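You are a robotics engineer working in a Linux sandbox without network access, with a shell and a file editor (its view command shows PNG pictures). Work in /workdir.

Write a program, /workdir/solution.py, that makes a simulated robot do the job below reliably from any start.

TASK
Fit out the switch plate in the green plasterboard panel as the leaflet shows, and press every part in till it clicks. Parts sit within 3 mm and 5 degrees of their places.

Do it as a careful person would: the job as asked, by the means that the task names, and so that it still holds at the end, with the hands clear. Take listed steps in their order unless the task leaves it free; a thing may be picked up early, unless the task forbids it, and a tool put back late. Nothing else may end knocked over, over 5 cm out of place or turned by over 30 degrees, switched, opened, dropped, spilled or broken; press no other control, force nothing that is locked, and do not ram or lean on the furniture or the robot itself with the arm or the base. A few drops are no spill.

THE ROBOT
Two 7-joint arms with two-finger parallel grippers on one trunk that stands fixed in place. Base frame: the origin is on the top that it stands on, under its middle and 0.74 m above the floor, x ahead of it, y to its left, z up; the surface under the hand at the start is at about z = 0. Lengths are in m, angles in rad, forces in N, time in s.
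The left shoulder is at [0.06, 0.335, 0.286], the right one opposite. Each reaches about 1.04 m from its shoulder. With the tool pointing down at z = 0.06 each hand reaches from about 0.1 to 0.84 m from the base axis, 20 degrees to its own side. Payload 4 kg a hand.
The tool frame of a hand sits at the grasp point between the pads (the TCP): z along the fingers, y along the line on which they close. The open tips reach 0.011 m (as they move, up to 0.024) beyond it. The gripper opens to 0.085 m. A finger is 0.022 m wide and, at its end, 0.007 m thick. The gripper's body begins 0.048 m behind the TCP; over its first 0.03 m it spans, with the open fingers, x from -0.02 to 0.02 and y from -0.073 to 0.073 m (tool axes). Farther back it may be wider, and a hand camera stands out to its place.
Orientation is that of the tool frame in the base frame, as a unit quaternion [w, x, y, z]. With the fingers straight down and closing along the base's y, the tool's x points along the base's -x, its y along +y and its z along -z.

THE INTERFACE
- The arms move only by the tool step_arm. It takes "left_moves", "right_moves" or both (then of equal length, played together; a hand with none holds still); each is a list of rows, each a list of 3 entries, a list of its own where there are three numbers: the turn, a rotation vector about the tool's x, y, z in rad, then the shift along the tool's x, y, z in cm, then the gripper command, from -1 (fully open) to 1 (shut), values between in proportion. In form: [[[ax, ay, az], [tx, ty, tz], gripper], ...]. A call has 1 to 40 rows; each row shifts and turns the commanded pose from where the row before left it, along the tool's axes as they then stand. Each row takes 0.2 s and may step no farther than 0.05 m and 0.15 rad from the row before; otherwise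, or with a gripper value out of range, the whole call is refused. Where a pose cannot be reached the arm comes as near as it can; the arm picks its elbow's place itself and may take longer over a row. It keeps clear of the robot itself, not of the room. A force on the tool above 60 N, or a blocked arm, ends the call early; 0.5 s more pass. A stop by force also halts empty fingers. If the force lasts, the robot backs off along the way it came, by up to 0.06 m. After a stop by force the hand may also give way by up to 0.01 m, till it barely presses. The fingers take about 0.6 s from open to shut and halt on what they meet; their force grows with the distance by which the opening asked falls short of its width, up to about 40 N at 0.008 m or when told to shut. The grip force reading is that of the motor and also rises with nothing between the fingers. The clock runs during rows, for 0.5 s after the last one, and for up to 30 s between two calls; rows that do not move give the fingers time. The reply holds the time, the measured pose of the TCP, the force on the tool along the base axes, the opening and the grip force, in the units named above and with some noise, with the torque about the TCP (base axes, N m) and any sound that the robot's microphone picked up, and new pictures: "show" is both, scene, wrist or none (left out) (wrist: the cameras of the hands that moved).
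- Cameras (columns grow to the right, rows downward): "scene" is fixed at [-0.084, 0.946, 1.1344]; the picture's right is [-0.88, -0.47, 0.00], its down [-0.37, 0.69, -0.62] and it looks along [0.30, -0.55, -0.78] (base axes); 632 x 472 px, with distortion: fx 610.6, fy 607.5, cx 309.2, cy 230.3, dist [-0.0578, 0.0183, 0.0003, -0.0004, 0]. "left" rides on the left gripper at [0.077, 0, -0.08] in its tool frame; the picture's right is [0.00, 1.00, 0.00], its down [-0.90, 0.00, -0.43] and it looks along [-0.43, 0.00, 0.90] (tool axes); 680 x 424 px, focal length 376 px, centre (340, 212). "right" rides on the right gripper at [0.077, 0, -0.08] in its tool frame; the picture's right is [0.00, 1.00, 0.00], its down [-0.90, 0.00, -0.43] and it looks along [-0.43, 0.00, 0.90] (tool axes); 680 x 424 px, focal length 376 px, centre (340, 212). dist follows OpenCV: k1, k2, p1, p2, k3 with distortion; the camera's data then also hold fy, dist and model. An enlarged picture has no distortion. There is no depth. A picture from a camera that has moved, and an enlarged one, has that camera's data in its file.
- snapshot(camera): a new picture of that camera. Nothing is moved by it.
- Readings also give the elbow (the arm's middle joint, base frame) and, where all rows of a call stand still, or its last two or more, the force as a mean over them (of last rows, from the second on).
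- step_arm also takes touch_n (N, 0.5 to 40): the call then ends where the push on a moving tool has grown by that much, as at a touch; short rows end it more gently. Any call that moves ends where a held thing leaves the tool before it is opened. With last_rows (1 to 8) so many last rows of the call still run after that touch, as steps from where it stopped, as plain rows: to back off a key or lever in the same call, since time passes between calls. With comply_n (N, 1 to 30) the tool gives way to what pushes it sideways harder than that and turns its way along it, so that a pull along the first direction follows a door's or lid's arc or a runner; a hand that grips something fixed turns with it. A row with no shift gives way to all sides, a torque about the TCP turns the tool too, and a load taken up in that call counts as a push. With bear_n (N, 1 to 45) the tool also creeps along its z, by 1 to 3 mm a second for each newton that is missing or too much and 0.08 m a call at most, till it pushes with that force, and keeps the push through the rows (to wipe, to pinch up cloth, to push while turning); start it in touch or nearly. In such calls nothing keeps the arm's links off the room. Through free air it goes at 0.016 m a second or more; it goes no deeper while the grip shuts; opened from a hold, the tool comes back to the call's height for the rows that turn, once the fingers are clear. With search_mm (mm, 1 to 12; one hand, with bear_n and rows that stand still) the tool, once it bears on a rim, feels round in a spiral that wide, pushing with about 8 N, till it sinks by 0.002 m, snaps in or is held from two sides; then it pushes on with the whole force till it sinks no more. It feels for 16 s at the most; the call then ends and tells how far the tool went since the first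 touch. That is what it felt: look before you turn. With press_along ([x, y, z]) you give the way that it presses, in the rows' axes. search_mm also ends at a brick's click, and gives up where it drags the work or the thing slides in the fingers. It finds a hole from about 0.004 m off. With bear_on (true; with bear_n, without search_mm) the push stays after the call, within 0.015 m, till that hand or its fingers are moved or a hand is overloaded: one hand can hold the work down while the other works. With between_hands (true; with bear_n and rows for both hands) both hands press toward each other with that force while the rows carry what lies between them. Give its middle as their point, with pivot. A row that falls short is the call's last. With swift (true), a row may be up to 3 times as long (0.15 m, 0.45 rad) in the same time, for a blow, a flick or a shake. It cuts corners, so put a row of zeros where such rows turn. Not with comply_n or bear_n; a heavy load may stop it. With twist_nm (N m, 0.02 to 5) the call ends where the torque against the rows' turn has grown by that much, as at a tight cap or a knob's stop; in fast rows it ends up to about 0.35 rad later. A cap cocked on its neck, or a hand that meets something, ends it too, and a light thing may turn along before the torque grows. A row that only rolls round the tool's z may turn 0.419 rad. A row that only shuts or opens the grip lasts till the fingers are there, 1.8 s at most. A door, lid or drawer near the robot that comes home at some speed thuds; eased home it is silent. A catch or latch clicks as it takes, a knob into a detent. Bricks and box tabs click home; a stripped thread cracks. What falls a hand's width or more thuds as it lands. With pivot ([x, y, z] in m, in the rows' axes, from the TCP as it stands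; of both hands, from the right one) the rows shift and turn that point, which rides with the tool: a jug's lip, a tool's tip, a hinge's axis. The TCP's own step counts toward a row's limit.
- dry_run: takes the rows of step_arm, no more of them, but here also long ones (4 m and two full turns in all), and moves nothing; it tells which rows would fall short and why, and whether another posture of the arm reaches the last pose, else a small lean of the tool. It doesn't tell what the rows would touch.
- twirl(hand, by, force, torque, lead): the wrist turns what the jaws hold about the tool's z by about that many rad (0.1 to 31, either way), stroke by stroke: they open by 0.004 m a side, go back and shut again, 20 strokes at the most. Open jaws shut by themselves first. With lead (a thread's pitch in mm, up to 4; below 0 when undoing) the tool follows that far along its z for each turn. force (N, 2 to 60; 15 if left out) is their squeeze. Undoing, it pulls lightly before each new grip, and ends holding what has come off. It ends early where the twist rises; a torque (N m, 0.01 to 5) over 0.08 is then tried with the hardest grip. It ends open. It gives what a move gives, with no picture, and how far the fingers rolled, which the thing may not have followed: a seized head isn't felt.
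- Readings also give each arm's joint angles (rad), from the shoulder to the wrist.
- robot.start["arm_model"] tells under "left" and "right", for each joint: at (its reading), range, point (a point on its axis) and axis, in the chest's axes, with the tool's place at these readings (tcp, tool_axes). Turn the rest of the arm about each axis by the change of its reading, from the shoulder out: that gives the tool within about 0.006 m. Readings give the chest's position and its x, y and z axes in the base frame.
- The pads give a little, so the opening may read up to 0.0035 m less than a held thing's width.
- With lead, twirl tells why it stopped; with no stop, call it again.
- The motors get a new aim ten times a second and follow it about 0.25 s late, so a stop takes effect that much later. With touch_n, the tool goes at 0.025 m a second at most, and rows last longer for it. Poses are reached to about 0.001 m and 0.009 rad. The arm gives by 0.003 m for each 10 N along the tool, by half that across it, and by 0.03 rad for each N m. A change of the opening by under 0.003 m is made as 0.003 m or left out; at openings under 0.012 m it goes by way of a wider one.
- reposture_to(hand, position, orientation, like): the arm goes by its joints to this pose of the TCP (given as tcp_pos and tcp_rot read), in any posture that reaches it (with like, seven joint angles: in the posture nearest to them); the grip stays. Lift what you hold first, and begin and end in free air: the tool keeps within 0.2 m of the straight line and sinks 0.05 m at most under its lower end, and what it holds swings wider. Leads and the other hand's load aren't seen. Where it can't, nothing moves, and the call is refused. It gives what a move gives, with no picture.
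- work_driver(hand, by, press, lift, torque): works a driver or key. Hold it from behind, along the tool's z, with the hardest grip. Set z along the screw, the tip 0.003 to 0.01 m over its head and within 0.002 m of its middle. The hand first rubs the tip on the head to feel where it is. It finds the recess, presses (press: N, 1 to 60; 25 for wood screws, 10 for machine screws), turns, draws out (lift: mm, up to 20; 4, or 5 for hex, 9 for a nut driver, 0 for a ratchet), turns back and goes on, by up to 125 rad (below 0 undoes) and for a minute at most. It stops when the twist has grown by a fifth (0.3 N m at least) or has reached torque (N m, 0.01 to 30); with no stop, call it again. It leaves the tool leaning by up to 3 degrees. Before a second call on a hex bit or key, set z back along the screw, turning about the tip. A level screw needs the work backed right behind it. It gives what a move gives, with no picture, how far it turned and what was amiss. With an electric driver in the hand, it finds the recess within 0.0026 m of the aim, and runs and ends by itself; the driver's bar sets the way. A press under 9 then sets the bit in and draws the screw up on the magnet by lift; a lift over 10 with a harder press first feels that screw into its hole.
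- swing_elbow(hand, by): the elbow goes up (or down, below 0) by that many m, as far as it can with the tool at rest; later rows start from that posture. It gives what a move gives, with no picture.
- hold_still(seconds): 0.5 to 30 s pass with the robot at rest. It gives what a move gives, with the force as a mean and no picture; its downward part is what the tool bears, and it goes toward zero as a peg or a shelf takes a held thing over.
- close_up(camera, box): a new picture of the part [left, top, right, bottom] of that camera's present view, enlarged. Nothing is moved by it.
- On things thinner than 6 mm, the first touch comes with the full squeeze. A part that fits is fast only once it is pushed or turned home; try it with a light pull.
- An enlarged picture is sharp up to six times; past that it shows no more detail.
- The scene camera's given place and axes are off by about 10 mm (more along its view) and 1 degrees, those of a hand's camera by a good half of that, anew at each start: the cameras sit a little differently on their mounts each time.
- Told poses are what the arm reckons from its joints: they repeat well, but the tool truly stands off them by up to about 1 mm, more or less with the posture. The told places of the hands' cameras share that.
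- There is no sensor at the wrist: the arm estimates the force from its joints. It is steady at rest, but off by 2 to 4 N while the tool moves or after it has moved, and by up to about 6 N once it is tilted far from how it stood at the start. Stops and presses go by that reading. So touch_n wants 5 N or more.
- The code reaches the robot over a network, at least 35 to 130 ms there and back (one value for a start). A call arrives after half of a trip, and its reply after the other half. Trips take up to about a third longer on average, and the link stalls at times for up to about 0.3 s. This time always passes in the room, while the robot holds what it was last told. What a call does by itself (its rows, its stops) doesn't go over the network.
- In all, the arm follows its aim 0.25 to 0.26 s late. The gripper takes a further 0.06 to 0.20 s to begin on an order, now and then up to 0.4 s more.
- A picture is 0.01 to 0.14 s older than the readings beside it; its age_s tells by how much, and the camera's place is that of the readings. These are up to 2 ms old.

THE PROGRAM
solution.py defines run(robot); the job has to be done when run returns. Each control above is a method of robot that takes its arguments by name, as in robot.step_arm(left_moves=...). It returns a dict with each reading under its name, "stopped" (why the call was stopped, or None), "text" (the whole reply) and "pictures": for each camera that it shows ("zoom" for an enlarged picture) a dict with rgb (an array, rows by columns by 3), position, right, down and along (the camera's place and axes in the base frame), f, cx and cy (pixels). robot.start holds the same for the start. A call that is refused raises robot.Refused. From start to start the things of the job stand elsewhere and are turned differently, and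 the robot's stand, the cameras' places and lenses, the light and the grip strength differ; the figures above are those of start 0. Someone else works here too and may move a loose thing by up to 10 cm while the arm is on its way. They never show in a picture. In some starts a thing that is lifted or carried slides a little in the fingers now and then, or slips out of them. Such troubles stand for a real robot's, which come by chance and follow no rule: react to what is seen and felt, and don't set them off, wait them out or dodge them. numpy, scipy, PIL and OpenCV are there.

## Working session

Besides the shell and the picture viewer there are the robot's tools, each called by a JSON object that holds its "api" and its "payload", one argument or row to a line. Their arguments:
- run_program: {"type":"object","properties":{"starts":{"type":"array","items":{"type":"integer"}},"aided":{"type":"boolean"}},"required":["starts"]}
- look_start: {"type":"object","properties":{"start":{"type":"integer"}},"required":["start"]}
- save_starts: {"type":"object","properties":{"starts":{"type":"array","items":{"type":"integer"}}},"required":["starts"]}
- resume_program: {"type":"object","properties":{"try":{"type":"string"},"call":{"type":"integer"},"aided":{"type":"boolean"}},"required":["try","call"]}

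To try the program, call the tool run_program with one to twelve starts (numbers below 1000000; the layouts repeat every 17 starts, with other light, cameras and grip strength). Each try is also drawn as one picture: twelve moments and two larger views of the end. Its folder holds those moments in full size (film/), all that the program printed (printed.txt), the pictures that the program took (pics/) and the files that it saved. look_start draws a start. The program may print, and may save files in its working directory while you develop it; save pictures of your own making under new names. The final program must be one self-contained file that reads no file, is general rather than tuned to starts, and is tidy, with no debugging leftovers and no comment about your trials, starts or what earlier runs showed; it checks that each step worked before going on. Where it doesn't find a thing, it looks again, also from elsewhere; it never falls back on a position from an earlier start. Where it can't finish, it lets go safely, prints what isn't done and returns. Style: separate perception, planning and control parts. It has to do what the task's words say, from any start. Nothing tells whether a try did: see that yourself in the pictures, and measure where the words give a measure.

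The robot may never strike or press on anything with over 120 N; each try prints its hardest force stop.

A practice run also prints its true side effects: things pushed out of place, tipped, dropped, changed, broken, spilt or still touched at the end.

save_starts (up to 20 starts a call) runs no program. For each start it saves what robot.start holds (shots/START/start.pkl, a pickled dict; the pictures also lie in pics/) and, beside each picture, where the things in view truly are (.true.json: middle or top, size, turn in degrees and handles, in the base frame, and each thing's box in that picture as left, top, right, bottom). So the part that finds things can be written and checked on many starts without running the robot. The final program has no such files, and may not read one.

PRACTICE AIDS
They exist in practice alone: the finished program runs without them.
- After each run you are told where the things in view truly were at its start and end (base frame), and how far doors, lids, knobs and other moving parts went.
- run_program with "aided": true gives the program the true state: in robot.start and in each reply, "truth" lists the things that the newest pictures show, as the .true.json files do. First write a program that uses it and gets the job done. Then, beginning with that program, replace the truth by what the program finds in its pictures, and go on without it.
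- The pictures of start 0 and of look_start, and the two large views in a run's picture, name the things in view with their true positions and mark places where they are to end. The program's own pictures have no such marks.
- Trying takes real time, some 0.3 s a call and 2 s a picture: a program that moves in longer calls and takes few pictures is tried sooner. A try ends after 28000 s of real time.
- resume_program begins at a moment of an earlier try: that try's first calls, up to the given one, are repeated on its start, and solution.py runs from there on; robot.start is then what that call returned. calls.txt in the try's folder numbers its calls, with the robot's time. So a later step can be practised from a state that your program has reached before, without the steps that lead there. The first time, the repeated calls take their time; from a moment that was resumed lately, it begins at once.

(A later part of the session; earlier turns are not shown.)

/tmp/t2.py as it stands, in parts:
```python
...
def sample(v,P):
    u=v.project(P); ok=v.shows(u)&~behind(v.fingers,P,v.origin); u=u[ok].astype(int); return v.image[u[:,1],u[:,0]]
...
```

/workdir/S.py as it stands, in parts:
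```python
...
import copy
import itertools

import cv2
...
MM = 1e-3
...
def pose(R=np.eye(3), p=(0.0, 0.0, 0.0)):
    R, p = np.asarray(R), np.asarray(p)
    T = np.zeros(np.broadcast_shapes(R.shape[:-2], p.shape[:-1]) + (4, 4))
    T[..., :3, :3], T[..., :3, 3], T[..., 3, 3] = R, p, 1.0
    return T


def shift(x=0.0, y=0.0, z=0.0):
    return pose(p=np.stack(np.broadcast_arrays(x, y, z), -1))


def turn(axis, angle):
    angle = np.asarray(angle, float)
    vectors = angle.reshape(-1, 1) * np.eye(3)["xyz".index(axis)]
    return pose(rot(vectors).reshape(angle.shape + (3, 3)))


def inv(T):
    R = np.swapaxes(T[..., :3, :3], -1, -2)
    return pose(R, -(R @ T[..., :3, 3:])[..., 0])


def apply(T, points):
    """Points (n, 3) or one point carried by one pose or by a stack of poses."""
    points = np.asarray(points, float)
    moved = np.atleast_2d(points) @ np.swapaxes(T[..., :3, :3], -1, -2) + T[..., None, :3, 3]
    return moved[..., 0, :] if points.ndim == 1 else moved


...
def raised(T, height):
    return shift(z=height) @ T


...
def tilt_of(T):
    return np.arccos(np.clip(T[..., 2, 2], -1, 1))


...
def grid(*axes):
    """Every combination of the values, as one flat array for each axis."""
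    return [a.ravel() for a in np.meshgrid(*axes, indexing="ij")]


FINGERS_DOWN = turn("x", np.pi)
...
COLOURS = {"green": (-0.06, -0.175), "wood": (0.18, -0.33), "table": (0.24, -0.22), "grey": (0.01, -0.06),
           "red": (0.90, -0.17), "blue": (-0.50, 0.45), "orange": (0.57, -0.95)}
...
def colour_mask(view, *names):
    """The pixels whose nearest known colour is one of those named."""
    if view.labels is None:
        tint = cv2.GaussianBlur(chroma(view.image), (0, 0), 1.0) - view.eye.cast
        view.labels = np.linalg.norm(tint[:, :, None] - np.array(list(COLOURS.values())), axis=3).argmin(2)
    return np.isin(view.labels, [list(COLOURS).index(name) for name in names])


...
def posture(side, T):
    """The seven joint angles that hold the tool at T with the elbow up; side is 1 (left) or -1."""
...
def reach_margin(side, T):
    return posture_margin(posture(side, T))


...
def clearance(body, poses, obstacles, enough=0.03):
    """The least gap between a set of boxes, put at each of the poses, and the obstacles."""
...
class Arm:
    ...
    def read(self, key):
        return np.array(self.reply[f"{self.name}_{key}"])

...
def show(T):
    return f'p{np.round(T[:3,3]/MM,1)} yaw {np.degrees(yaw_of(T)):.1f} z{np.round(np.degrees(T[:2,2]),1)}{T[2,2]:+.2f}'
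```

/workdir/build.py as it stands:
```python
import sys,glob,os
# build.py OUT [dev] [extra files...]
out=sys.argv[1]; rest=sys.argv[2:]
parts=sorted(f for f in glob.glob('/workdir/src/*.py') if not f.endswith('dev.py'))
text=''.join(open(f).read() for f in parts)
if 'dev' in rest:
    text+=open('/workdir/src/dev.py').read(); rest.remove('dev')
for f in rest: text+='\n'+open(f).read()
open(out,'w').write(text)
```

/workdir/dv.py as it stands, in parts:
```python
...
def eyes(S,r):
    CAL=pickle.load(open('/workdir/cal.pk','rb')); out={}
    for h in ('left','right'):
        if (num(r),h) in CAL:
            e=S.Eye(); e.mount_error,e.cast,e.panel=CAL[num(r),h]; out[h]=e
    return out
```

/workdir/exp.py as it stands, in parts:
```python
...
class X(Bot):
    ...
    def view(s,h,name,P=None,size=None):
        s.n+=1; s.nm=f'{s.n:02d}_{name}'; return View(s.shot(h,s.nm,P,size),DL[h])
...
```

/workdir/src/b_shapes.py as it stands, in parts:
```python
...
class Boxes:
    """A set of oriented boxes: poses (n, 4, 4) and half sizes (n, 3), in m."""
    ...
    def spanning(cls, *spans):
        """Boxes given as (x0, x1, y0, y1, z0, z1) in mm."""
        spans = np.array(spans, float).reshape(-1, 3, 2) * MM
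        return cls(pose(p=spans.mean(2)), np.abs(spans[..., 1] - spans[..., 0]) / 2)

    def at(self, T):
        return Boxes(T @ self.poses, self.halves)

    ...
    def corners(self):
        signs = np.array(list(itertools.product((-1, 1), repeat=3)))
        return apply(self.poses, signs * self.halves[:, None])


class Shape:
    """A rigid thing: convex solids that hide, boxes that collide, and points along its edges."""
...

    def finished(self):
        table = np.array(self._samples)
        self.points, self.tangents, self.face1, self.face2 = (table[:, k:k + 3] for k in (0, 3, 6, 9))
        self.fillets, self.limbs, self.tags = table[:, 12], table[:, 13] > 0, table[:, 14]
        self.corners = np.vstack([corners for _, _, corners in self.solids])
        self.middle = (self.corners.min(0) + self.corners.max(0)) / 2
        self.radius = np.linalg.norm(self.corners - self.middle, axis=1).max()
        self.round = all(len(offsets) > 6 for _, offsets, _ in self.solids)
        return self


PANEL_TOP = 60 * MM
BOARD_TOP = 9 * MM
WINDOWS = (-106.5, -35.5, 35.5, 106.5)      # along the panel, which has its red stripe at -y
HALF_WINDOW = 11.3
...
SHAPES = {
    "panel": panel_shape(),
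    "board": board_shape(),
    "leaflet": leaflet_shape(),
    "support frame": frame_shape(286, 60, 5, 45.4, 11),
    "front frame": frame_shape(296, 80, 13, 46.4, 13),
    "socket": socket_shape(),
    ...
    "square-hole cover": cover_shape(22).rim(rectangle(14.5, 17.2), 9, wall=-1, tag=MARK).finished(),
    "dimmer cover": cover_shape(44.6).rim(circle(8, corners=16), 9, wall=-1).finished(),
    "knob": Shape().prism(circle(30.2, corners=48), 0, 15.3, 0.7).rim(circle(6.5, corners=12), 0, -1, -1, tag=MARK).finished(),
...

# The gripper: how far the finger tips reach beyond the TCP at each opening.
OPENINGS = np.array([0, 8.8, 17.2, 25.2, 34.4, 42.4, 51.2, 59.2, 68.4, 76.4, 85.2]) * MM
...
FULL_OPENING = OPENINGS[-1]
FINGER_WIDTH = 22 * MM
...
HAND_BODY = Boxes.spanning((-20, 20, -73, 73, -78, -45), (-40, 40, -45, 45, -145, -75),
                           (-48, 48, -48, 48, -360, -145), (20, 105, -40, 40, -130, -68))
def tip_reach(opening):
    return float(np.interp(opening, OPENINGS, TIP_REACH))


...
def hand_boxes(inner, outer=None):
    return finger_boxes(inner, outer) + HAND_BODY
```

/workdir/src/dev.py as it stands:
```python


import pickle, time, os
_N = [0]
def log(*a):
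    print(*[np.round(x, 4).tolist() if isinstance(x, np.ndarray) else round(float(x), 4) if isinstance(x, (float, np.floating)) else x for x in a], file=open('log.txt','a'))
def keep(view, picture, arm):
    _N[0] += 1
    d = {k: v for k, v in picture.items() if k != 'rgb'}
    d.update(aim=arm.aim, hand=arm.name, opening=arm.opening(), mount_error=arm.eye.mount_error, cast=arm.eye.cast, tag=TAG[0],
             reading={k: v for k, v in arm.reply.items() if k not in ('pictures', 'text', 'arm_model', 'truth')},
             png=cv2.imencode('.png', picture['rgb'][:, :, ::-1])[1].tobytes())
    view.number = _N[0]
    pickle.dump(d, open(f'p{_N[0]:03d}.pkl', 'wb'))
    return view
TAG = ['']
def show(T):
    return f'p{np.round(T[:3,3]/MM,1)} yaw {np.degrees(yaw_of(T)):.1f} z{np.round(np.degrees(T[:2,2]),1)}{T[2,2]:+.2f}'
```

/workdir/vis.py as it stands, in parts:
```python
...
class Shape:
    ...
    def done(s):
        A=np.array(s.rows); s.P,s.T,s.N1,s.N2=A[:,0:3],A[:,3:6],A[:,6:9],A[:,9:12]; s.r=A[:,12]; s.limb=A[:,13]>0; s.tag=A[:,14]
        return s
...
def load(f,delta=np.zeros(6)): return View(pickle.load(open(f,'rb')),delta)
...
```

```bash
cd /workdir && python3 - <<'E'
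p='/workdir/src/c2_colours.py'; s=open(p).read()
s=s.replace("        view.labels = np.linalg","        tint[(view.image[..., 0] > 245) & (tint[..., 1] < -0.28)] = COLOURS[\"orange\"]     # its highlights are clipped\n        view.labels = np.linalg")
open(p,'w').write(s)
p='/workdir/src/b_shapes.py'; s=open(p).read()
s=s.replace('''    def finished(self):
''','''    def add(self, other, offset):
        """Take in the solids and edges of another shape, shifted by an offset in m."""
        self.solids += [(normals, offsets + normals @ offset, corners + offset) for normals, offsets, corners in other.solids]
        self.boxes += other.boxes.at(shift(*offset))
        self._samples += [np.r_[sample[:3] + offset, sample[3:]] for sample in other._samples]
        return self

    def finished(self):
''')
s=s.replace('''# The gripper:''','''FRAMES = ("support frame", "front frame")
SMALL_PARTS = tuple(SHAPES)[5:]

# The leaflet's steps: each part with its seat, along the panel and above the panel's top.
STEPS = [(kind, np.array([x, 0, z]) * MM) for kind, x, z in (
    ("support frame", 0, 5),
    ("socket", WINDOWS[0], 0.3), ("switch", WINDOWS[1] - HALF_WINDOW, 0.3), ("switch", WINDOWS[1] + HALF_WINDOW, 0.3),
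    ("aerial module", WINDOWS[2] - HALF_WINDOW, 0.3), ("data module", WINDOWS[2] + HALF_WINDOW, 0.3),
    ("dimmer", WINDOWS[3], 0.3),
    ("rocker", WINDOWS[1] - HALF_WINDOW, 7.3), ("rocker", WINDOWS[1] + HALF_WINDOW, 7.3),
    ("round-hole cover", WINDOWS[2] - HALF_WINDOW, 7.3), ("square-hole cover", WINDOWS[2] + HALF_WINDOW, 7.3),
    ("dimmer cover", WINDOWS[3], 7.3),
    ("front frame", 0, 13),
    ("dust stopper", WINDOWS[0], 1.3), ("knob", WINDOWS[3], 16.8))]
SUNK_MODULES = ("switch", "aerial module", "data module", "dimmer")     # too deep in the frame to be held there


@functools.cache
def plate_shape(steps_done):
    """The panel with the parts of the first steps on it."""
    shape = Shape(3).add(SHAPES["panel"], np.zeros(3))
    for kind, seat in STEPS[:steps_done]:
        shape.add(SHAPES[kind], seat)
    return shape.finished()


# The gripper:''')
open(p,'w').write(s)
p='/workdir/src/a_geometry.py'; s=open(p).read()
s=s.replace("import itertools\n","import functools\nimport itertools\n")
open(p,'w').write(s)
E
cat > src/d2_grasps.py <<'E'


# ======================================================================================
# Planning: the scene, grasps and places to set a part down
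# ======================================================================================

TABLE = Boxes.spanning(-200, 900, -800, 800, -50, 0)
ROBOT_FEET = Boxes.spanning((-70, 55, -55, 55, 0, 900), (-10, 122, 273, 397, 0, 360), (-10, 122, -397, -273, 0, 360))
UNKNOWN_THING = Boxes.spanning(-28, 28, -28, 28, -14, 45)
FRAME_HOLDS = {"support frame": Boxes.spanning(-12.8, 12.8, -45, 45, -9, 0),
               "front frame": Boxes.spanning(-45, 45, -40, 40, -13, 0)}


class Part:
    def __init__(self, kind, T):
        self.kind, self.shape, self.pose = kind, SHAPES[kind], T

    def middle(self):
        return apply(self.pose, self.shape.middle)

    def boxes(self):
        return self.shape.boxes.at(self.pose)


class Scene:
    """Where everything was last seen, and how many of the leaflet's steps are done."""

    def __init__(self):
        self.panel = self.leaflet = None
        self.boards, self.loose, self.unknown = [], [], []
        self.steps_done = 0

    def plate(self):
        return plate_shape(self.steps_done)

    def seat(self):
        return self.panel @ shift(*STEPS[self.steps_done][1])

    def ground(self):
        """The surfaces on which things lie."""
        return sum((SHAPES["board"].boxes.at(T) for T in self.boards), TABLE + SHAPES["panel"].boxes.at(self.panel))

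    def things(self, without=None):
        """Everything else that a hand has to keep clear of."""
        plate = self.plate().boxes
        boxes = ROBOT_FEET + SHAPES["leaflet"].boxes.at(self.leaflet) + Boxes(plate.poses[1:], plate.halves[1:]).at(self.panel)
        boxes = sum((UNKNOWN_THING.at(shift(*point)) for point in self.unknown), boxes)
        return sum((part.boxes() for part in self.loose if part is not without), boxes)

    def obstacles(self, without=None):
        if self.panel is None or self.leaflet is None:
            return ROBOT_FEET + Boxes.spanning((0, 900, -800, 800, -50, 110), (570, 900, -330, 330, 0, 290))
        return self.ground() + self.things(without)


def symmetries(kind):
    count = 12 if SHAPES[kind].round else 4 if kind == "dimmer cover" else 2
    return turn("z", np.arange(count) * 2 * np.pi / count)


class Grasps:
    """Ways to hold a part: tool poses in the part's frame, with widths, room to open, and costs."""

    def __init__(self, poses, widths, rooms, costs):
        self.poses, self.widths, self.rooms, self.costs = poses, widths, rooms, costs

    def __getitem__(self, index):
        return Grasps(self.poses[index], self.widths[index], self.rooms[index], self.costs[index])

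    @property
    def openings(self):
        return np.minimum(self.widths + 2 * self.rooms, FULL_OPENING)


@functools.cache
def grasps_on(kind):
    """All grasps on two opposite faces of the part that give the pads enough to hold."""
    shape, found = SHAPES[kind], []
    holds = FRAME_HOLDS.get(kind, shape.boxes)
    for (box, half), across in itertools.product(zip(holds.poses, holds.halves), (0, 1)):
        width, along = 2 * half[across], half[1 - across]
        if not 0.012 < width < 0.082 or (shape.round and across == 0):
            continue
        angle, flip, side, depth = grid(np.radians(np.arange(-180, 180, 10)), (0, np.pi), np.arange(-6, 7, 3) * MM,
                                        np.r_[-1.5:4:1.0, 4.5:13:2.0] * MM)
        tips = turn("z", (1 - across) * np.pi / 2) @ FINGERS_DOWN @ turn("y", angle) @ shift(side, 0, depth) @ turn("z", flip)
        face = np.zeros((121, 3))
        face[:, 1 - across], face[:, 2] = grid(np.linspace(-1, 1, 11) * min(along, 4 * MM if shape.round else 1) * 10 / 11,
                                               np.linspace(-1, 1, 11) * half[2] * 10 / 11)
        on_pad = apply(inv(tips), face)
        covered = np.clip((FINGER_WIDTH / 2 - np.abs(on_pad[..., 0])) / (2 * MM) + 0.5, 0, 1) * np.clip(0.5 - on_pad[..., 2] / MM, 0, 1)
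        area = covered.mean(1) * np.ptp(face[:, 1 - across]) * np.ptp(face[:, 2]) * 1.21 / MM ** 2
        bite = (-on_pad[..., 2] * (covered > 0.5)).max(1) / MM
        poses = box @ tips @ shift(z=-tip_reach(width))
        free = clearance(hand_boxes(width + 1.2 * MM), poses, shape.boxes, 2 * MM) > 0.5 * MM
        off_middle = np.abs(apply(inv(poses), shape.middle)[:, 0]) / MM
        costs = 1.5 * np.maximum(1 - area / 130, 0) + 1.5 * np.maximum(1 - bite / 9, 0) + 0.03 * off_middle + 0.02 * np.abs(side) / MM
        costs += 0.5 * (width < 2 * holds.halves[:, across].max() - MM and not shape.round)
        good = free & (area > 40) & (bite > 3.2)
        for room, extra in ((5 * MM, 0.0), (2.5 * MM, 0.5)):
            found.append((poses[good], np.full(good.sum(), width), np.full(good.sum(), room), costs[good] + extra))
    return Grasps(*map(np.concatenate, zip(*found)))


def lean_of(T):
    return np.pi - tilt_of(T)


def posture_costs(side, tools):
    """What speaks against each tool pose for the arm; infinite where it is out of reach."""
    margin = np.minimum(reach_margin(side, tools), reach_margin(side, raised(tools @ shift(z=-0.04), 0.02)) + 0.03)
    costs = 4 * np.maximum(0.35 - margin, 0) + 1.2 * lean_of(tools) ** 2
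    return np.where((margin > 0.08) & (lean_of(tools) < 1.2), costs, np.inf)


def room_costs(tools, grasps, ground, things, wanted=6 * MM):
    """What speaks against each tool pose for want of room; infinite where the hand would touch something."""
    costs = np.full(len(tools), np.inf)
    sizes = np.c_[grasps.widths, grasps.openings]
    for size in np.unique(sizes, axis=0):
        hand, index = hand_boxes(*size), np.flatnonzero((sizes == size).all(1))
        floor = clearance(hand, tools[index], ground, 2 * MM)
        index, floor = index[floor > 0.8 * MM], floor[floor > 0.8 * MM]
        gap = np.minimum(*(clearance(hand, T, things, wanted) for T in (tools[index], tools[index] @ shift(z=-0.02))))
        body = clearance(HAND_BODY, tools[index], ground + things, 0.015)
        cost = 2 * (1 - gap / wanted) ** 2 + 0.8 * (1 - floor / (2 * MM)) + 2 * (1 - body / 0.015)
        costs[index] = np.where((gap > 0.15 * wanted) & (body > 4 * MM), cost, np.inf)
    return costs


def best_copies(side, T, kind, grasps, ground, things, wanted=6 * MM):
    """For each grasp, its least cost on a part at T, and the look-alike pose of the part that gives it."""
    copies = T @ symmetries(kind)
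    which, copy_index = grid(np.arange(len(grasps.costs)), np.arange(len(copies)))
    tools = copies[copy_index] @ grasps.poses[which]
    costs = posture_costs(side, tools) + 0.1 * np.abs(posture(side, tools)[:, 6])
    near = np.isfinite(costs)
    costs[near] += room_costs(tools[near], grasps[which[near]], ground, things, wanted)
    costs = costs.reshape(-1, len(copies))
    return costs.min(1), copies[costs.argmin(1)]


class Transfer:
    """One pick and place: the part's pose when taken, the grasp, and the part's pose when put down."""

    def __init__(self, cost, side, source, grasp, goal):
        self.cost, self.side, self.source, self.grasp, self.goal = cost, side, source, grasp, goal


def seat_costs(scene, side):
    """The grasps that let an arm put the next part on its seat, with their costs and seat poses."""
    kind = STEPS[scene.steps_done][0]
    grasps = grasps_on(kind)
    grasps = grasps[(lean_of(grasps.poses) < 0.4) & (grasps.rooms < 3 * MM)]
    short = 3.0 * MM if kind in SUNK_MODULES else 0.0
    parts_off = copy.copy(scene)
    parts_off.loose = [part for part in scene.loose if part.middle()[2] < PANEL_TOP]
    costs, goals = best_copies(side, raised(scene.seat(), short), kind, grasps, scene.ground() if kind != "support frame" else TABLE,
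                               parts_off.things(), 2.5 * MM)
    good = np.isfinite(costs)
    return grasps[good], (costs + 6 * lean_of(grasps.poses))[good], raised(goals[good], -short)


def plan_fitting(scene, part, side):
    """The best transfer of a part straight onto its seat by one arm, or None."""
    grasps, costs, goals = seat_costs(scene, side)
    plans = []
    for room, extra in ((5 * MM, 0.0), (2.5 * MM, 0.5)) if len(costs) else ():
        grasps = Grasps(grasps.poses, grasps.widths, np.full(len(costs), room), grasps.costs)
        picks, sources = best_copies(side, part.pose, part.kind, grasps, scene.ground(), scene.things(part))
        total = costs + picks + grasps.costs + extra
        k = total.argmin()
        plans.append(Transfer(total[k], side, sources[k], grasps[k], goals[k]))
    return min((plan for plan in plans if np.isfinite(plan.cost)), key=lambda plan: plan.cost, default=None)


def free_spots(scene, part, sides, count=10):
    """Level places with room for the part, which the arms reach with ease; the nearest first."""
    x, y = grid(np.arange(0.16, 0.62, 0.015), np.arange(-0.50, 0.51, 0.015))
    spots, radius = shift(x, y, 0 * x), np.hypot(*part.shape.corners.T[:2]).max() if part.kind in FRAMES else part.shape.radius
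    level = np.ones(len(x), bool)
    for board in scene.boards:
        outside = (np.abs(apply(inv(board), spots[:, :3, 3])[:, :2]) - [0.16, 0.12]).max(1)
        spots[outside < 0, 2, 3] = BOARD_TOP
        level &= (outside < -min(radius, 0.05)) | (outside > min(radius, 0.05) + 0.01)
    size = min(radius, 0.05) / MM
    room = clearance(Boxes.spanning(-size, size, -size, size, 2, 60), spots, scene.things(part) + SHAPES["panel"].boxes.at(scene.panel), 0.05)
    ease = np.min([reach_margin(side, raised(spots, 0.05) @ turn("z", np.arctan2(y - 0.335 * side, x - 0.06)) @ FINGERS_DOWN)
                   for side in sides], axis=0)
    costs = 2 * np.linalg.norm(spots[:, :3, 3] - part.middle(), axis=1) + 30 * (0.05 - room) + 4 * np.maximum(0.5 - ease, 0)
    costs[~level | (room < 0.012) | (ease < 0.2)] = np.inf
    chosen = []
    while len(chosen) < count and np.isfinite(costs.min()):
        k = costs.argmin()
        chosen.append((costs[k], spots[k]))
        costs[np.hypot(x - x[k], y - y[k]) < 0.05] = np.inf
    return chosen


def resting_poses(shape):
    """The part upright, and on either side, with its middle over the origin and its foot at z = 0."""
    rests = [np.eye(4), turn("y", np.pi / 2), turn("y", -np.pi / 2)]
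    return [shift(*-apply(T, shape.middle)[:2], -apply(T, shape.corners)[:, 2].min()) @ T for T in rests]


def plan_setting_down(scene, part, side, fitting_side):
    """The best transfer that leaves a part upright in a free place, or on its side if it is upside down."""
    grasps = grasps_on(part.kind)
    grasps = grasps[np.min(lean_of(part.pose @ symmetries(part.kind)[:, None] @ grasps.poses), axis=0) < 1.2]
    upright, *sideways = resting_poses(part.shape)
    spots = free_spots(scene, part, {side, fitting_side})
    for rests in ([upright], sideways if tilt_of(part.pose) > 1.8 else []):
        plans = [plan for rest in rests if (plan := best_setting_down(scene, part, side, grasps, rest, spots))]
        if plans:
            return min(plans, key=lambda plan: plan.cost)
    return None


def best_setting_down(scene, part, side, grasps, rest, spots):
    grasps = grasps[lean_of(rest @ grasps.poses) < 1.2]
    if not spots or not len(grasps.costs):
        return None
    ground, things = scene.ground(), scene.things(part)
    grasps = grasps[np.isfinite(room_costs(rest @ grasps.poses, grasps, TABLE, Boxes()))]
    picks, sources = best_copies(side, part.pose, part.kind, grasps, ground, things)
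    picks += grasps.costs
    order = np.argsort(picks + 1.2 * lean_of(rest @ grasps.poses) ** 2)
    _, first = np.unique(np.round(grasps.poses[order, :3, :3], 2).reshape(-1, 9), axis=0, return_index=True)
    order = order[np.sort(first)][:24]
    which, spot, yaw = grid(order[np.isfinite(picks[order])], np.arange(len(spots)), np.arange(24) * np.pi / 12)
    if not len(which):
        return None
    spot_costs, places = map(np.array, zip(*spots))
    goals = places[spot] @ turn("z", yaw) @ rest
    tools = goals @ grasps.poses[which]
    roll = np.abs(posture(side, tools) - posture(side, sources[which] @ grasps.poses[which]))[:, 4:].sum(1)
    costs = picks[which] + spot_costs[spot] + posture_costs(side, tools) + 0.15 * roll
    best = np.argsort(costs)[:1500]
    best = best[clearance(part.shape.boxes, raised(goals[best], MM), ground + things, 0.01) > 0.5 * MM]
    total = costs[best] + room_costs(tools[best], grasps[which[best]], ground, things)
    if not np.isfinite(total).any():
        return None
    k = best[total.argmin()]
    return Transfer(total.min(), side, sources[which[k]], grasps[which[k]], goals[k])
E
python3 build.py S.py dev
cat > /tmp/t10.py <<'E'
import sys; sys.path.insert(0,'/workdir')
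import S; from S import *; from dv import *
from multiprocessing import Pool
A=pickle.load(open('/workdir/big.pk','rb')); R=pickle.load(open('/workdir/parts.pk','rb'))
def one(n):
    r=[g for g in GATHER if num(g)==n][0]; sc=Scene(); W=A[n]; sc.panel=eyes(S,r)['left'].panel; sc.leaflet=W['leaflet']; sc.boards=[W['board',h] for h in ('left','right')]
    sc.loose=[Part(k,W[k]) for k in FRAMES]+[Part(o['found'][0][1],o['found'][0][2]) for o in R if o['n']==n]
    out=[]; t=time.time()
    for k,(kind,_) in enumerate(STEPS):
        sc.steps_done=k; ps=[p for p in sc.loose if p.kind==kind]
        if not ps: continue
        p=ps[0]; side=1 if p.middle()[1]>0 else -1; txt=kind[:4]+kind[-1]
        for it in range(3):
            f=plan_fitting(sc,p,side)
            if f: txt+=f':{f.cost:.1f}'+(f'L{np.degrees(lean_of(f.grasp.poses)):.0f}' if lean_of(f.grasp.poses)>.01 else ''); break
            f=plan_fitting(sc,p,-side)
            if f: txt+=f':O{f.cost:.1f}'; break
            m=plan_setting_down(sc,p,side,side)
            if m is None: m=plan_setting_down(sc,p,-side,side); txt+='O'
            if m is None: txt+=':NONE'; break
            txt+=f':m{m.cost:.1f}({np.degrees(lean_of(m.source@m.grasp.poses)):.0f},{np.degrees(lean_of(m.goal@m.grasp.poses)):.0f})'; p.pose=m.goal
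        if n==17 and f: print(kind,'w',f.grasp.widths,f.grasp.rooms,'tip',np.round(apply(f.grasp.poses,[0,0,tip_reach(f.grasp.widths)])/MM,1),'n',len(grasps_on(kind).costs))
        sc.loose.remove(p); out.append(txt)
    return f'{n} t{time.time()-t:.0f} '+' '.join(out)
if __name__=='__main__':
    for o in Pool(2).imap(one,sorted(A)): print(o)
E
export OMP_NUM_THREADS=1 OPENBLAS_NUM_THREADS=1; time python3 /tmp/t10.py
```

```text
17 t8 suppe:0.8 sockt:2.2L10 swith:m2.3(23,50):2.5 swith:m2.3(36,50):2.8 aerie:m2.3(10,60):2.5 dataeO:NONE dimmr:3.1 rockr:3.5L10 rockr:4.7L20 rounr:1.9 squar:2.0 dimmr:1.0 frone:1.2 dustr:1.2
18 t10 suppe:1.6 sockt:3.7L20 swithO:m3.8(38,50):2.5 swithO:NONE aerieO:NONE dataeO:NONE dimmr:5.4L10 rockr:O1.9 rockr:4.5L20 rounr:2.3 squar:m1.5(10,10):1.3 dimmr:1.6 frone:1.5 dustr:1.5 knobb:1.5
19 t5 suppe:1.1 sockt:0.8 swithO:NONE swith:m2.5(36,50):2.8 aerie:m4.1(67,20):2.5 dataeO:m4.6(24,60):2.7 dimmr:2.9 rockr:2.1 rockr:5.8L20 rounr:1.3 squar:1.7 dimmr:1.3 frone:1.4 dustr:2.1 knobb:0.9
20 t7 suppe:1.5 sockt:1.7 swithO:NONE swith:m3.0(38,50):2.8 aerie:m2.6(36,50):2.5 datae:m2.6(19,40):m5.0(40,50):2.8 dimmr:2.5 rockr:2.4 rockrO:NONE rounr:2.1 squar:m1.8(1,0):1.3 dimmr:2.9L10 frone:0.7 dustr:1.2 knobb:1.0
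21 t5 suppe:2.5 sockt:1.9L10 swithO:m5.0(27,60):2.4 swith:m4.0(37,50):2.8 aerie:m2.7(47,40):2.5 dataeO:NONE dimmr:3.3 rockr:1.6 rockr:4.6L20 rounr:2.0 squar:1.7 dimmr:2.6 frone:1.1 dustr:1.2 knobb:1.0
22 t5 suppe:1.4 sockt:2.1L10 swith:m4.5(37,50):2.5 swithO:NONE aerie:m2.2(36,50):2.5 datae:m2.3(36,50):2.8 dimmr:3.4 rockr:O5.6 rockr:5.8L20 rounr:m3.6(10,10):1.2 squar:1.4 dimmr:1.5 frone:1.2 dustr:1.2 knobb:1.0
23 t5 suppe:2.5L10 sockt:2.2L10 swith:m4.4(26,60):2.5 swith:m4.9(66,20):2.9 aerie:m3.1(27,60):2.5 dataeO:NONE dimmr:m2.6(37,50):2.5 rockr:3.0L10 rockr:5.3L20 rounr:2.3 squar:2.5 dimmr:1.3 frone:1.7L10 dustr:1.2 knobb:1.1
24 t2 suppe:1.8 sockt:O3.5 swith:m3.0(27,60):2.6 swith:m3.2(26,60):2.8 aerie:m2.9(50,40):2.5 datae:m3.0(28,60):2.8 dimmr:3.2 frone:2.2L10
26 t4 suppe:1.0 sockt:1.5 swith:m2.5(20,40):m3.2(30,60):2.5 swith:m4.1(39,50):2.8 aerieO:NONE dataeO:NONE dimmr:2.9 rockr:2.6 rounr:1.8 squar:1.6 dimmr:1.5 frone:1.1 dustr:1.2 knobb:1.1
27 t4 suppe:1.3 sockt:1.4 swith:2.5 swithO:NONE aerieO:m2.6(46,40):2.5 datae:m2.3(37,50):2.8 dimmr:O4.5 rockr:4.0L10 rockr:3.8L10 rounr:3.3L10 squar:3.5 dimmr:2.7L10 frone:1.3 dustr:1.4 knobb:1.0
28 t5 suppe:2.1 sockt:0.8 swithO:m4.3(27,60):2.5 swith:m1.2(21,0):m3.3(30,60):2.8 aerieO:NONE datae:m2.4(36,50):2.8 dimmr:2.9 rockr:1.9 rockr:5.6L20 rounr:1.6 squar:2.7 dimmr:2.4 frone:1.2 dustr:1.2 knobb:1.1
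29 t5 suppe:0.9 sockt:1.8 swithO:NONE swithO:NONE aerie:m4.4(27,60):2.4 datae:m0.7(11,10)O:NONE dimmr:4.5L10 rockr:3.4L10 rockr:3.7L10 rounr:2.1 squar:2.7 dimmr:1.5 frone:1.2 dustr:1.2 knobb:1.4
30 t7 suppe:0.9 sockt:1.9 swith:6.4L10 swith:m2.7(37,50):2.8 aerie:m2.2(36,50):2.5 dataeO:m7.0(36,50):2.7 dimmr:5.0L10 rockr:5.5L10 rockr:4.7L10 rounr:2.5 squar:2.5 dimmr:1.5 frone:1.2 dustr:m3.0(9,60):m2.9(40,50):1.2 knobb:1.2
31 t5 suppe:1.1 sockt:1.0 swith:m3.6(33,60):2.5 swith:m1.3(18,0):m2.9(30,60):2.9 aerie:m2.2(26,40):2.4 dataeO:NONE dimmr:3.4 rockr:3.0 rockr:O4.3 rounr:1.7 squar:1.5 dimmr:4.2L10 frone:1.0 dustr:1.2 knobb:1.0
32 t4 suppe:1.0 sockt:1.7 swith:m2.7(27,60):2.5 swithO:NONE aerie:m3.9(34,60):2.5 datae:m2.6(36,50):2.8 dimmr:2.5 rockr:3.7L10 rockr:4.0L10 rounr:4.4L10 squar:3.7L10 dimmr:1.4 frone:2.1L10 dustr:1.2 knobb:1.1
33 t4 suppe:0.8 sockt:4.5L20 swith:m3.0(27,60):2.6 swith:m4.9(66,20):2.9 aerie:m2.5(36,50):2.5 datae:m4.1(48,50):2.8 dimmr:3.5 rockr:6.5L20 rounr:2.4 squar:3.1L10 dimmr:1.4 frone:1.6 dustr:1.7 knobb:0.9
real	0m44.029s
user	1m18.356s
sys	0m6.641s
```

```bash
cd /workdir && python3 - <<'E'
p='/workdir/src/d2_grasps.py'; s=open(p).read()
s=s[:s.index("def resting_poses")]+'''def resting_pose(shape, tilt):
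    """The part tipped about its y, with its middle over the origin and its foot at z = 0."""
    T = turn("y", tilt)
    return shift(*-apply(T, shape.middle)[:2], -apply(T, shape.corners)[:, 2].min()) @ T


def raising_costs(scene, part, side, goals):
    """What speaks against taking the part aslant, to stand it up, from each of these poses on its side."""
    up = goals[0, 2, :3]
    slant = shift(*part.shape.middle) @ turn("y", np.sign(up[0]) * np.pi / 4) @ FINGERS_DOWN @ shift(z=-0.025)
    tools = np.stack([goals @ slant, goals @ slant @ turn("z", np.pi)])
    costs = posture_costs(side, tools)
    near = np.isfinite(costs)
    costs[near] += 200 * (0.015 - clearance(hand_boxes(0.06), tools[near], scene.things(part) + scene.plate().boxes.at(scene.panel), 0.015))
    return costs.min(0)


def plan_setting_down(scene, part, side, fitting_side, tilt):
    """The best transfer that leaves a part in a free place, upright (tilt 0) or on its side; or None."""
    rest, grasps, spots = resting_pose(part.shape, tilt), grasps_on(part.kind), free_spots(scene, part, {side, fitting_side})
    grasps = grasps[lean_of(rest @ grasps.poses) < 1.2]
    grasps = grasps[np.isfinite(room_costs(rest @ grasps.poses, grasps, TABLE, Boxes()))]
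    if not spots or not len(grasps.costs):
        return None
    ground, things = scene.ground(), scene.things(part)
    spot_costs, places = map(np.array, zip(*spots))
    goals = (places[:, None] @ turn("z", np.arange(24) * np.pi / 12) @ rest).reshape(-1, 4, 4)
    goal_costs = np.repeat(spot_costs, 24) + (raising_costs(scene, part, fitting_side, goals) if tilt else 0)
    goal_costs[clearance(part.shape.boxes, raised(goals, MM), ground + things, MM) < 0.5 * MM] = np.inf

    picks, sources = best_copies(side, part.pose, part.kind, grasps, ground, things)
    picks += grasps.costs
    order = np.argsort(picks + 1.2 * lean_of(rest @ grasps.poses) ** 2)
    _, first = np.unique(np.round(grasps.poses[order, :3, :3], 2).reshape(-1, 9) + 0.0, axis=0, return_index=True)
    which, goal = grid(order[np.sort(first)][:24], np.arange(len(goals)))
    tools = goals[goal] @ grasps.poses[which]
    wrist_travel = np.abs(posture(side, tools) - posture(side, sources[which] @ grasps.poses[which]))[:, 4:].sum(1)
    costs = picks[which] + goal_costs[goal] + posture_costs(side, tools) + 0.15 * wrist_travel
    best = np.argsort(costs)[:1500]
    total = costs[best] + room_costs(tools[best], grasps[which[best]], ground, things)
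    k = best[total.argmin()]
    return Transfer(total.min(), side, sources[which[k]], grasps[which[k]], goals[goal[k]]) if np.isfinite(total.min()) else None


def plan_next_move(scene, part):
    """The transfer that brings a part onto its seat, or best nearer to it; and whether it ends on the seat."""
    own = 1 if part.middle()[1] > 0 else -1
    handicap = {own: 0.0, -own: 1.5}
    options, fitting = [], {}
    for side in handicap:
        grasps, costs, _ = seat_costs(scene, side)
        fitting[side] = np.min(costs + grasps.costs, initial=np.inf) + handicap[side]
        if plan := plan_fitting(scene, part, side):
            options.append((plan.cost + handicap[side], True, plan))
    fitter = min(fitting, key=fitting.get)
    lying = abs(tilt_of(part.pose) - np.pi / 2) < 0.5
    for tilt, further in ((0.0, 0.7), (np.pi / 2, 4.0 - lying), (-np.pi / 2, 4.0 - lying)):
        for side in handicap:
            least = fitting[fitter] + further + handicap[side]
            if (not tilt or tilt_of(part.pose) > 0.7) and all(cost > least + 1 for cost, _, _ in options):
                if plan := plan_setting_down(scene, part, side, fitter, tilt):
                    options.append((least + plan.cost, False, plan))
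    _, seats, plan = min(options, key=lambda option: option[0], default=(0, False, None))
    return plan, seats
'''
open(p,'w').write(s)
p='/tmp/t10.py'; s=open(p).read()
a=s.index("        for it in range(3):"); b=s.index("        if n==17")
s=s[:a]+'''        for it in range(4):
            f,seats=plan_next_move(sc,p)
            if f is None: txt+=':NONE'; break
            txt+=':'+('O' if f.side*p.middle()[1]<0 else '')
            if seats: txt+=f'{f.cost:.1f}'+(f'L{np.degrees(lean_of(f.grasp.poses)):.0f}' if lean_of(f.grasp.poses)>.01 else ''); break
            txt+=f"{'m' if tilt_of(f.goal)<.1 else 's'}{f.cost:.1f}({np.degrees(lean_of(f.source@f.grasp.poses)):.0f},{np.degrees(lean_of(f.goal@f.grasp.poses)):.0f})"; p.pose=f.goal
'''+s[b:]
s=s.replace("out.append(txt)","out+=[txt] if ':' in txt[6:] or 'O' in txt or 'L' in txt or f.cost>3.3 else []")
open(p,'w').write(s)
E
python3 build.py S.py dev; export OMP_NUM_THREADS=1 OPENBLAS_NUM_THREADS=1; time python3 /tmp/t10.py
```

```text
17 t18 sockt:2.2L10 swith:m2.3(23,50):2.5 swith:m2.3(36,50):2.8 aerie:m2.3(10,60):2.5 datae:s1.4(8,10):m2.5(50,40):2.8 rockr:O1.2 rockr:O1.5
18 t27 sockt:O0.8 swith:s1.8(12,10):m2.9(40,50):2.5 swith:s2.3(22,20):m2.8(50,40):2.9 aerie:s1.8(12,0):m2.9(30,60):2.4 datae:s1.9(13,10):m2.8(40,50):2.8 dimmr:O2.5 rockr:O1.9 rockr:O1.7 squar:m1.5(10,10):1.3
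19 t18 swith:s2.5(12,10):m2.8(40,50):2.5 swith:m2.5(36,50):2.8 aerie:m4.1(67,20):2.5 datae:Om4.6(24,60):2.9 rockr:O3.1L10
20 t21 swith:s1.9(13,10):m2.8(40,50):2.5 swith:m3.0(38,50):2.8 aerie:m2.6(36,50):2.5 datae:s3.6(19,40):s1.1(0,0):s1.1(0,0):s1.1(0,0) rockr:NONE squar:m1.8(1,0):O1.3 dimmr:2.9L10
21 t17 sockt:1.9L10 swith:Om5.0(27,60):2.5 swith:m4.0(37,50):2.8 aerie:m2.7(47,40):2.5 datae:s2.5(7,10):m2.6(30,60):2.9 dimmr:3.3 rockr:O1.6
22 t19 sockt:2.1L10 swith:s1.7(7,10):m2.5(30,60):2.5 swith:s1.8(8,10):m2.6(50,40):2.8 aerie:m2.2(36,50):2.5 datae:m2.3(36,50):2.8 dimmr:3.4 rockr:Om3.3(2,30):1.4 rockr:O1.8 rounr:m3.6(10,10):1.2
23 t21 suppe:2.5L10 sockt:2.2L10 swith:s1.9(6,10):m2.5(50,40):2.5 swith:s2.6(14,10):m3.0(30,60):2.8 aerie:m3.1(27,60):2.5 datae:s1.5(3,0):m2.7(30,60):2.8 dimmr:m2.6(37,50):2.5 rockr:O1.4 rockr:O1.7 frone:1.7L10
24 t5 sockt:m2.5(26,40):1.8 swith:m3.0(27,60):2.6 swith:m3.2(26,60):2.8 aerie:m2.9(50,40):2.5 datae:m3.0(28,60):2.8 frone:2.2L10
26 t19 swith:s3.3(20,40):m2.6(50,40):2.5 swith:s1.4(1,0):m2.9(30,60):2.8 aerie:s1.7(13,10):m2.7(30,60):2.5 datae:s1.7(4,0):m2.5(30,60):2.8
27 t19 swith:s1.7(6,10):m2.6(50,40):2.7 aerie:s1.2(4,0):m2.8(40,50):2.5 datae:m2.3(37,50):2.8 dimmr:m1.8(22,30):2.5 rockr:O1.2 rockr:O1.4 rounr:O1.2 squar:m1.5(1,0):1.2 dimmr:2.7L10
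28 t18 swith:s1.4(3,0):m2.4(40,50):2.5 swith:s2.0(11,10):m2.8(30,60):2.8 aerie:s2.0(10,10):m2.5(50,40):2.5 datae:m2.4(36,50):2.8 rockr:O1.8
29 t18 swith:s1.7(3,0):m2.8(40,50):2.5 swith:s1.5(3,0):m2.8(40,50):2.9 aerie:s1.2(3,0):m2.6(30,60):2.4 datae:s1.5(11,10):m2.3(40,50):2.9 dimmr:O2.5 rockr:O1.3 rockr:O1.5
30 t22 swith:m2.2(25,40):2.4 swith:m2.7(37,50):2.8 aerie:m2.2(36,50):2.5 datae:s2.0(6,10):m2.7(50,40):2.8 dimmr:O2.5 rockr:m2.1(10,10):1.4 rockr:O2.8 dustr:s3.7(9,60):m2.9(40,50):1.2
31 t18 swith:m3.6(33,60):2.5 swith:s2.2(18,0):m2.4(40,50):2.9 aerie:m2.2(26,40):2.4 datae:s1.2(3,0):m2.6(30,60):2.9 dimmr:3.4 rockr:O4.3L10 dimmr:O1.2
32 t20 swith:m2.7(27,60):2.5 swith:s1.4(6,10):m3.3(50,40):2.8 aerie:s1.5(14,0):m2.6(30,60):2.5 datae:m2.6(36,50):2.8 rockr:O1.3 rockr:4.0L10 rounr:m1.7(1,0):1.6 squar:3.7L10 frone:2.1L10
33 t17 sockt:O1.1 swith:m3.0(27,60):2.6 swith:m4.9(66,20):2.9 aerie:m2.5(36,50):2.5 datae:m4.1(48,50):2.8 dimmr:3.5 rockr:O2.2 squar:O1.6
real	2m28.612s
user	4m35.564s
sys	0m17.441s
```

```bash
cd /workdir && python3 - <<'E'
p='/workdir/src/d2_grasps.py'; s=open(p).read()
s=s.replace("(-10, 122, 273, 397, 0, 360), (-10, 122, -397, -273, 0, 360)","(14, 106, 289, 381, 0, 340), (14, 106, -381, -289, 0, 340)")
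s=s.replace("self.kind, self.shape, self.pose = kind, SHAPES[kind], T","self.kind, self.shape, self.pose = kind, SHAPES[kind], T\n        self.times_laid = 0")
s=s.replace("    lying = abs(tilt_of(part.pose) - np.pi / 2) < 0.5\n","    detour = 4.0 - (abs(tilt_of(part.pose) - np.pi / 2) < 0.5) + 4 * part.times_laid\n").replace("4.0 - lying), (-np.pi / 2, 4.0 - lying)","detour), (-np.pi / 2, detour)")
open(p,'w').write(s)
E
python3 build.py S.py dev; cat > /tmp/t11.py <<'E'
import sys; sys.path.insert(0,'/workdir')
import S; from S import *; from dv import *
A=pickle.load(open('/workdir/big.pk','rb')); R=pickle.load(open('/workdir/parts.pk','rb')); n=20
r=[g for g in GATHER if num(g)==n][0]; sc=Scene(); W=A[n]; sc.panel=eyes(S,r)['left'].panel; sc.leaflet=W['leaflet']; sc.boards=[W['board',h] for h in ('left','right')]
sc.loose=[Part('front frame',W['front frame'])]+[Part(o['found'][0][1],o['found'][0][2]) for o in R if o['n']==n and o['hand']=='right']
sc.steps_done=8; print(show(sc.panel))
for p in sc.loose: print(p.kind,show(p.pose))
for p in sc.loose:
    if p.kind=='rocker':
        g=grasps_on('rocker')
        for side in (1,-1):
            c,_=best_copies(side,p.pose,'rocker',g,sc.ground(),sc.things(p)); k=(c+g.costs).argmin(); print(side,np.isfinite(c).sum(),c[k],g.costs[k],np.degrees(lean_of(g.poses[k])),'seat',len(seat_costs(sc,side)[1]),'spots',len(free_spots(sc,p,{side})),len(free_spots(sc,p,{1,-1})))
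        print(plan_next_move(sc,p))
E
python3 /tmp/t11.py
```

```text
p[385.5 -55.   60. ] yaw -92.6 z[0. 0.]+1.00
front frame p[ 515.  -466.8   20.6] yaw 4.4 z[ 1.8 -6.6]+0.99
rocker p[ 315.2 -437.     9.3] yaw -68.6 z[ 0.8 -0.1]+1.00
rocker p[ 236.  -348.8    4.6] yaw 128.4 z[-14.4  18.5]+0.91
round-hole cover p[ 384.4 -285.     8.5] yaw 89.9 z[-0.6 -1.3]+1.00
square-hole cover p[ 445.4 -337.     8.7] yaw 82.5 z[0.  0.5]+1.00
dimmer cover p[ 309.4 -347.2    8.7] yaw 110.6 z[-0.7 -0.3]+1.00
knob p[ 485.3 -276.     7.2] yaw -48.0 z[-0.1  0.1]+1.00
dust stopper p[ 504.5 -346.8    9.2] yaw -147.0 z[0.  0.1]+1.00
1 46 0.7905659199542909 0.9800424844327639 20.000000000000004 seat 182 spots 10 10
-1 620 0.4450453434598926 0.6568726371697953 9.999999999999963 seat 182 spots 10 10
(<S.Transfer object at 0x7ff5c1c16f90>, True)
1 0 inf 1.7276980892260752 180.0 seat 182 spots 10 10
-1 0 inf 1.7276980892260752 180.0 seat 182 spots 10 10
(None, False)
```

```bash
cd /workdir && cat >> /tmp/t11.py <<'E'
p=[q for q in sc.loose if q.kind=='rocker'][1]; print(apply(p.pose,p.shape.corners)[:,2].min(),[show(b) for b in sc.boards])
for side in (1,-1):
  for cp in symmetries('rocker'):
    T=p.pose@cp@g.poses; m=reach_margin(side,T); pc=posture_costs(side,T); ok=np.isfinite(pc)
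    fl=np.array([clearance(hand_boxes(w,o),t[None],sc.ground(),0.003)[0] for t,w,o in zip(T,g.widths,g.openings)])
    th=np.array([clearance(hand_boxes(w,o),t[None],sc.things(p),0.01)[0] for t,w,o in zip(T,g.widths,g.openings)])
    print(side,'reach',ok.sum(),'floor',(fl>0.0008).sum(),'things',(th>0.001).sum(),'r&f',(ok&(fl>.0008)).sum(),'best margin among free',m[(fl>.0008)&(th>.001)].max())
    k=np.where((fl>.0008)&(th>.001),m,-9).argmax(); print(np.round(posture(side,T[k]),2),g.widths[k],np.degrees(lean_of(T[k])))
E
python3 /tmp/t11.py | tail -9
```

```text
knob p[ 485.3 -276.     7.2] yaw -48.0 z[-0.1  0.1]+1.00
dust stopper p[ 504.5 -346.8    9.2] yaw -147.0 z[0.  0.1]+1.00
1 46 0.7905659199542909 0.9800424844327639 20.000000000000004 seat 182 spots 10 10
-1 620 0.4450453434598926 0.6568726371697953 9.999999999999963 seat 182 spots 10 10
(<S.Transfer object at 0x7f4dc53a2f90>, True)
1 0 inf 1.7276980892260752 180.0 seat 182 spots 10 10
-1 0 inf 1.7276980892260752 180.0 seat 182 spots 10 10
(None, False)
6.979903664611469e-05 ['p[420.6 264.8   9. ] yaw 0.2 z[-0.  0.]+1.00', 'p[ 418.8 -365.4    9. ] yaw -0.0 z[ 0. -0.]+1.00']Traceback (most recent call last):
  File "/tmp/t11.py", line 20, in <module>
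    print(side,'reach',ok.sum(),'floor',(fl>0.0008).sum(),'things',(th>0.001).sum(),'r&f',(ok&(fl>.0008)).sum(),'best margin among free',m[(fl>.0008)&(th>.001)].max())
                                                                                                                                         ~~~~~~~~~~~~~~~~~~~~~~~~~~~^^
    return umr_maximum(a, axis, None, out, keepdims, initial, where)
ValueError: zero-size array to reduction operation maximum which has no identity
```

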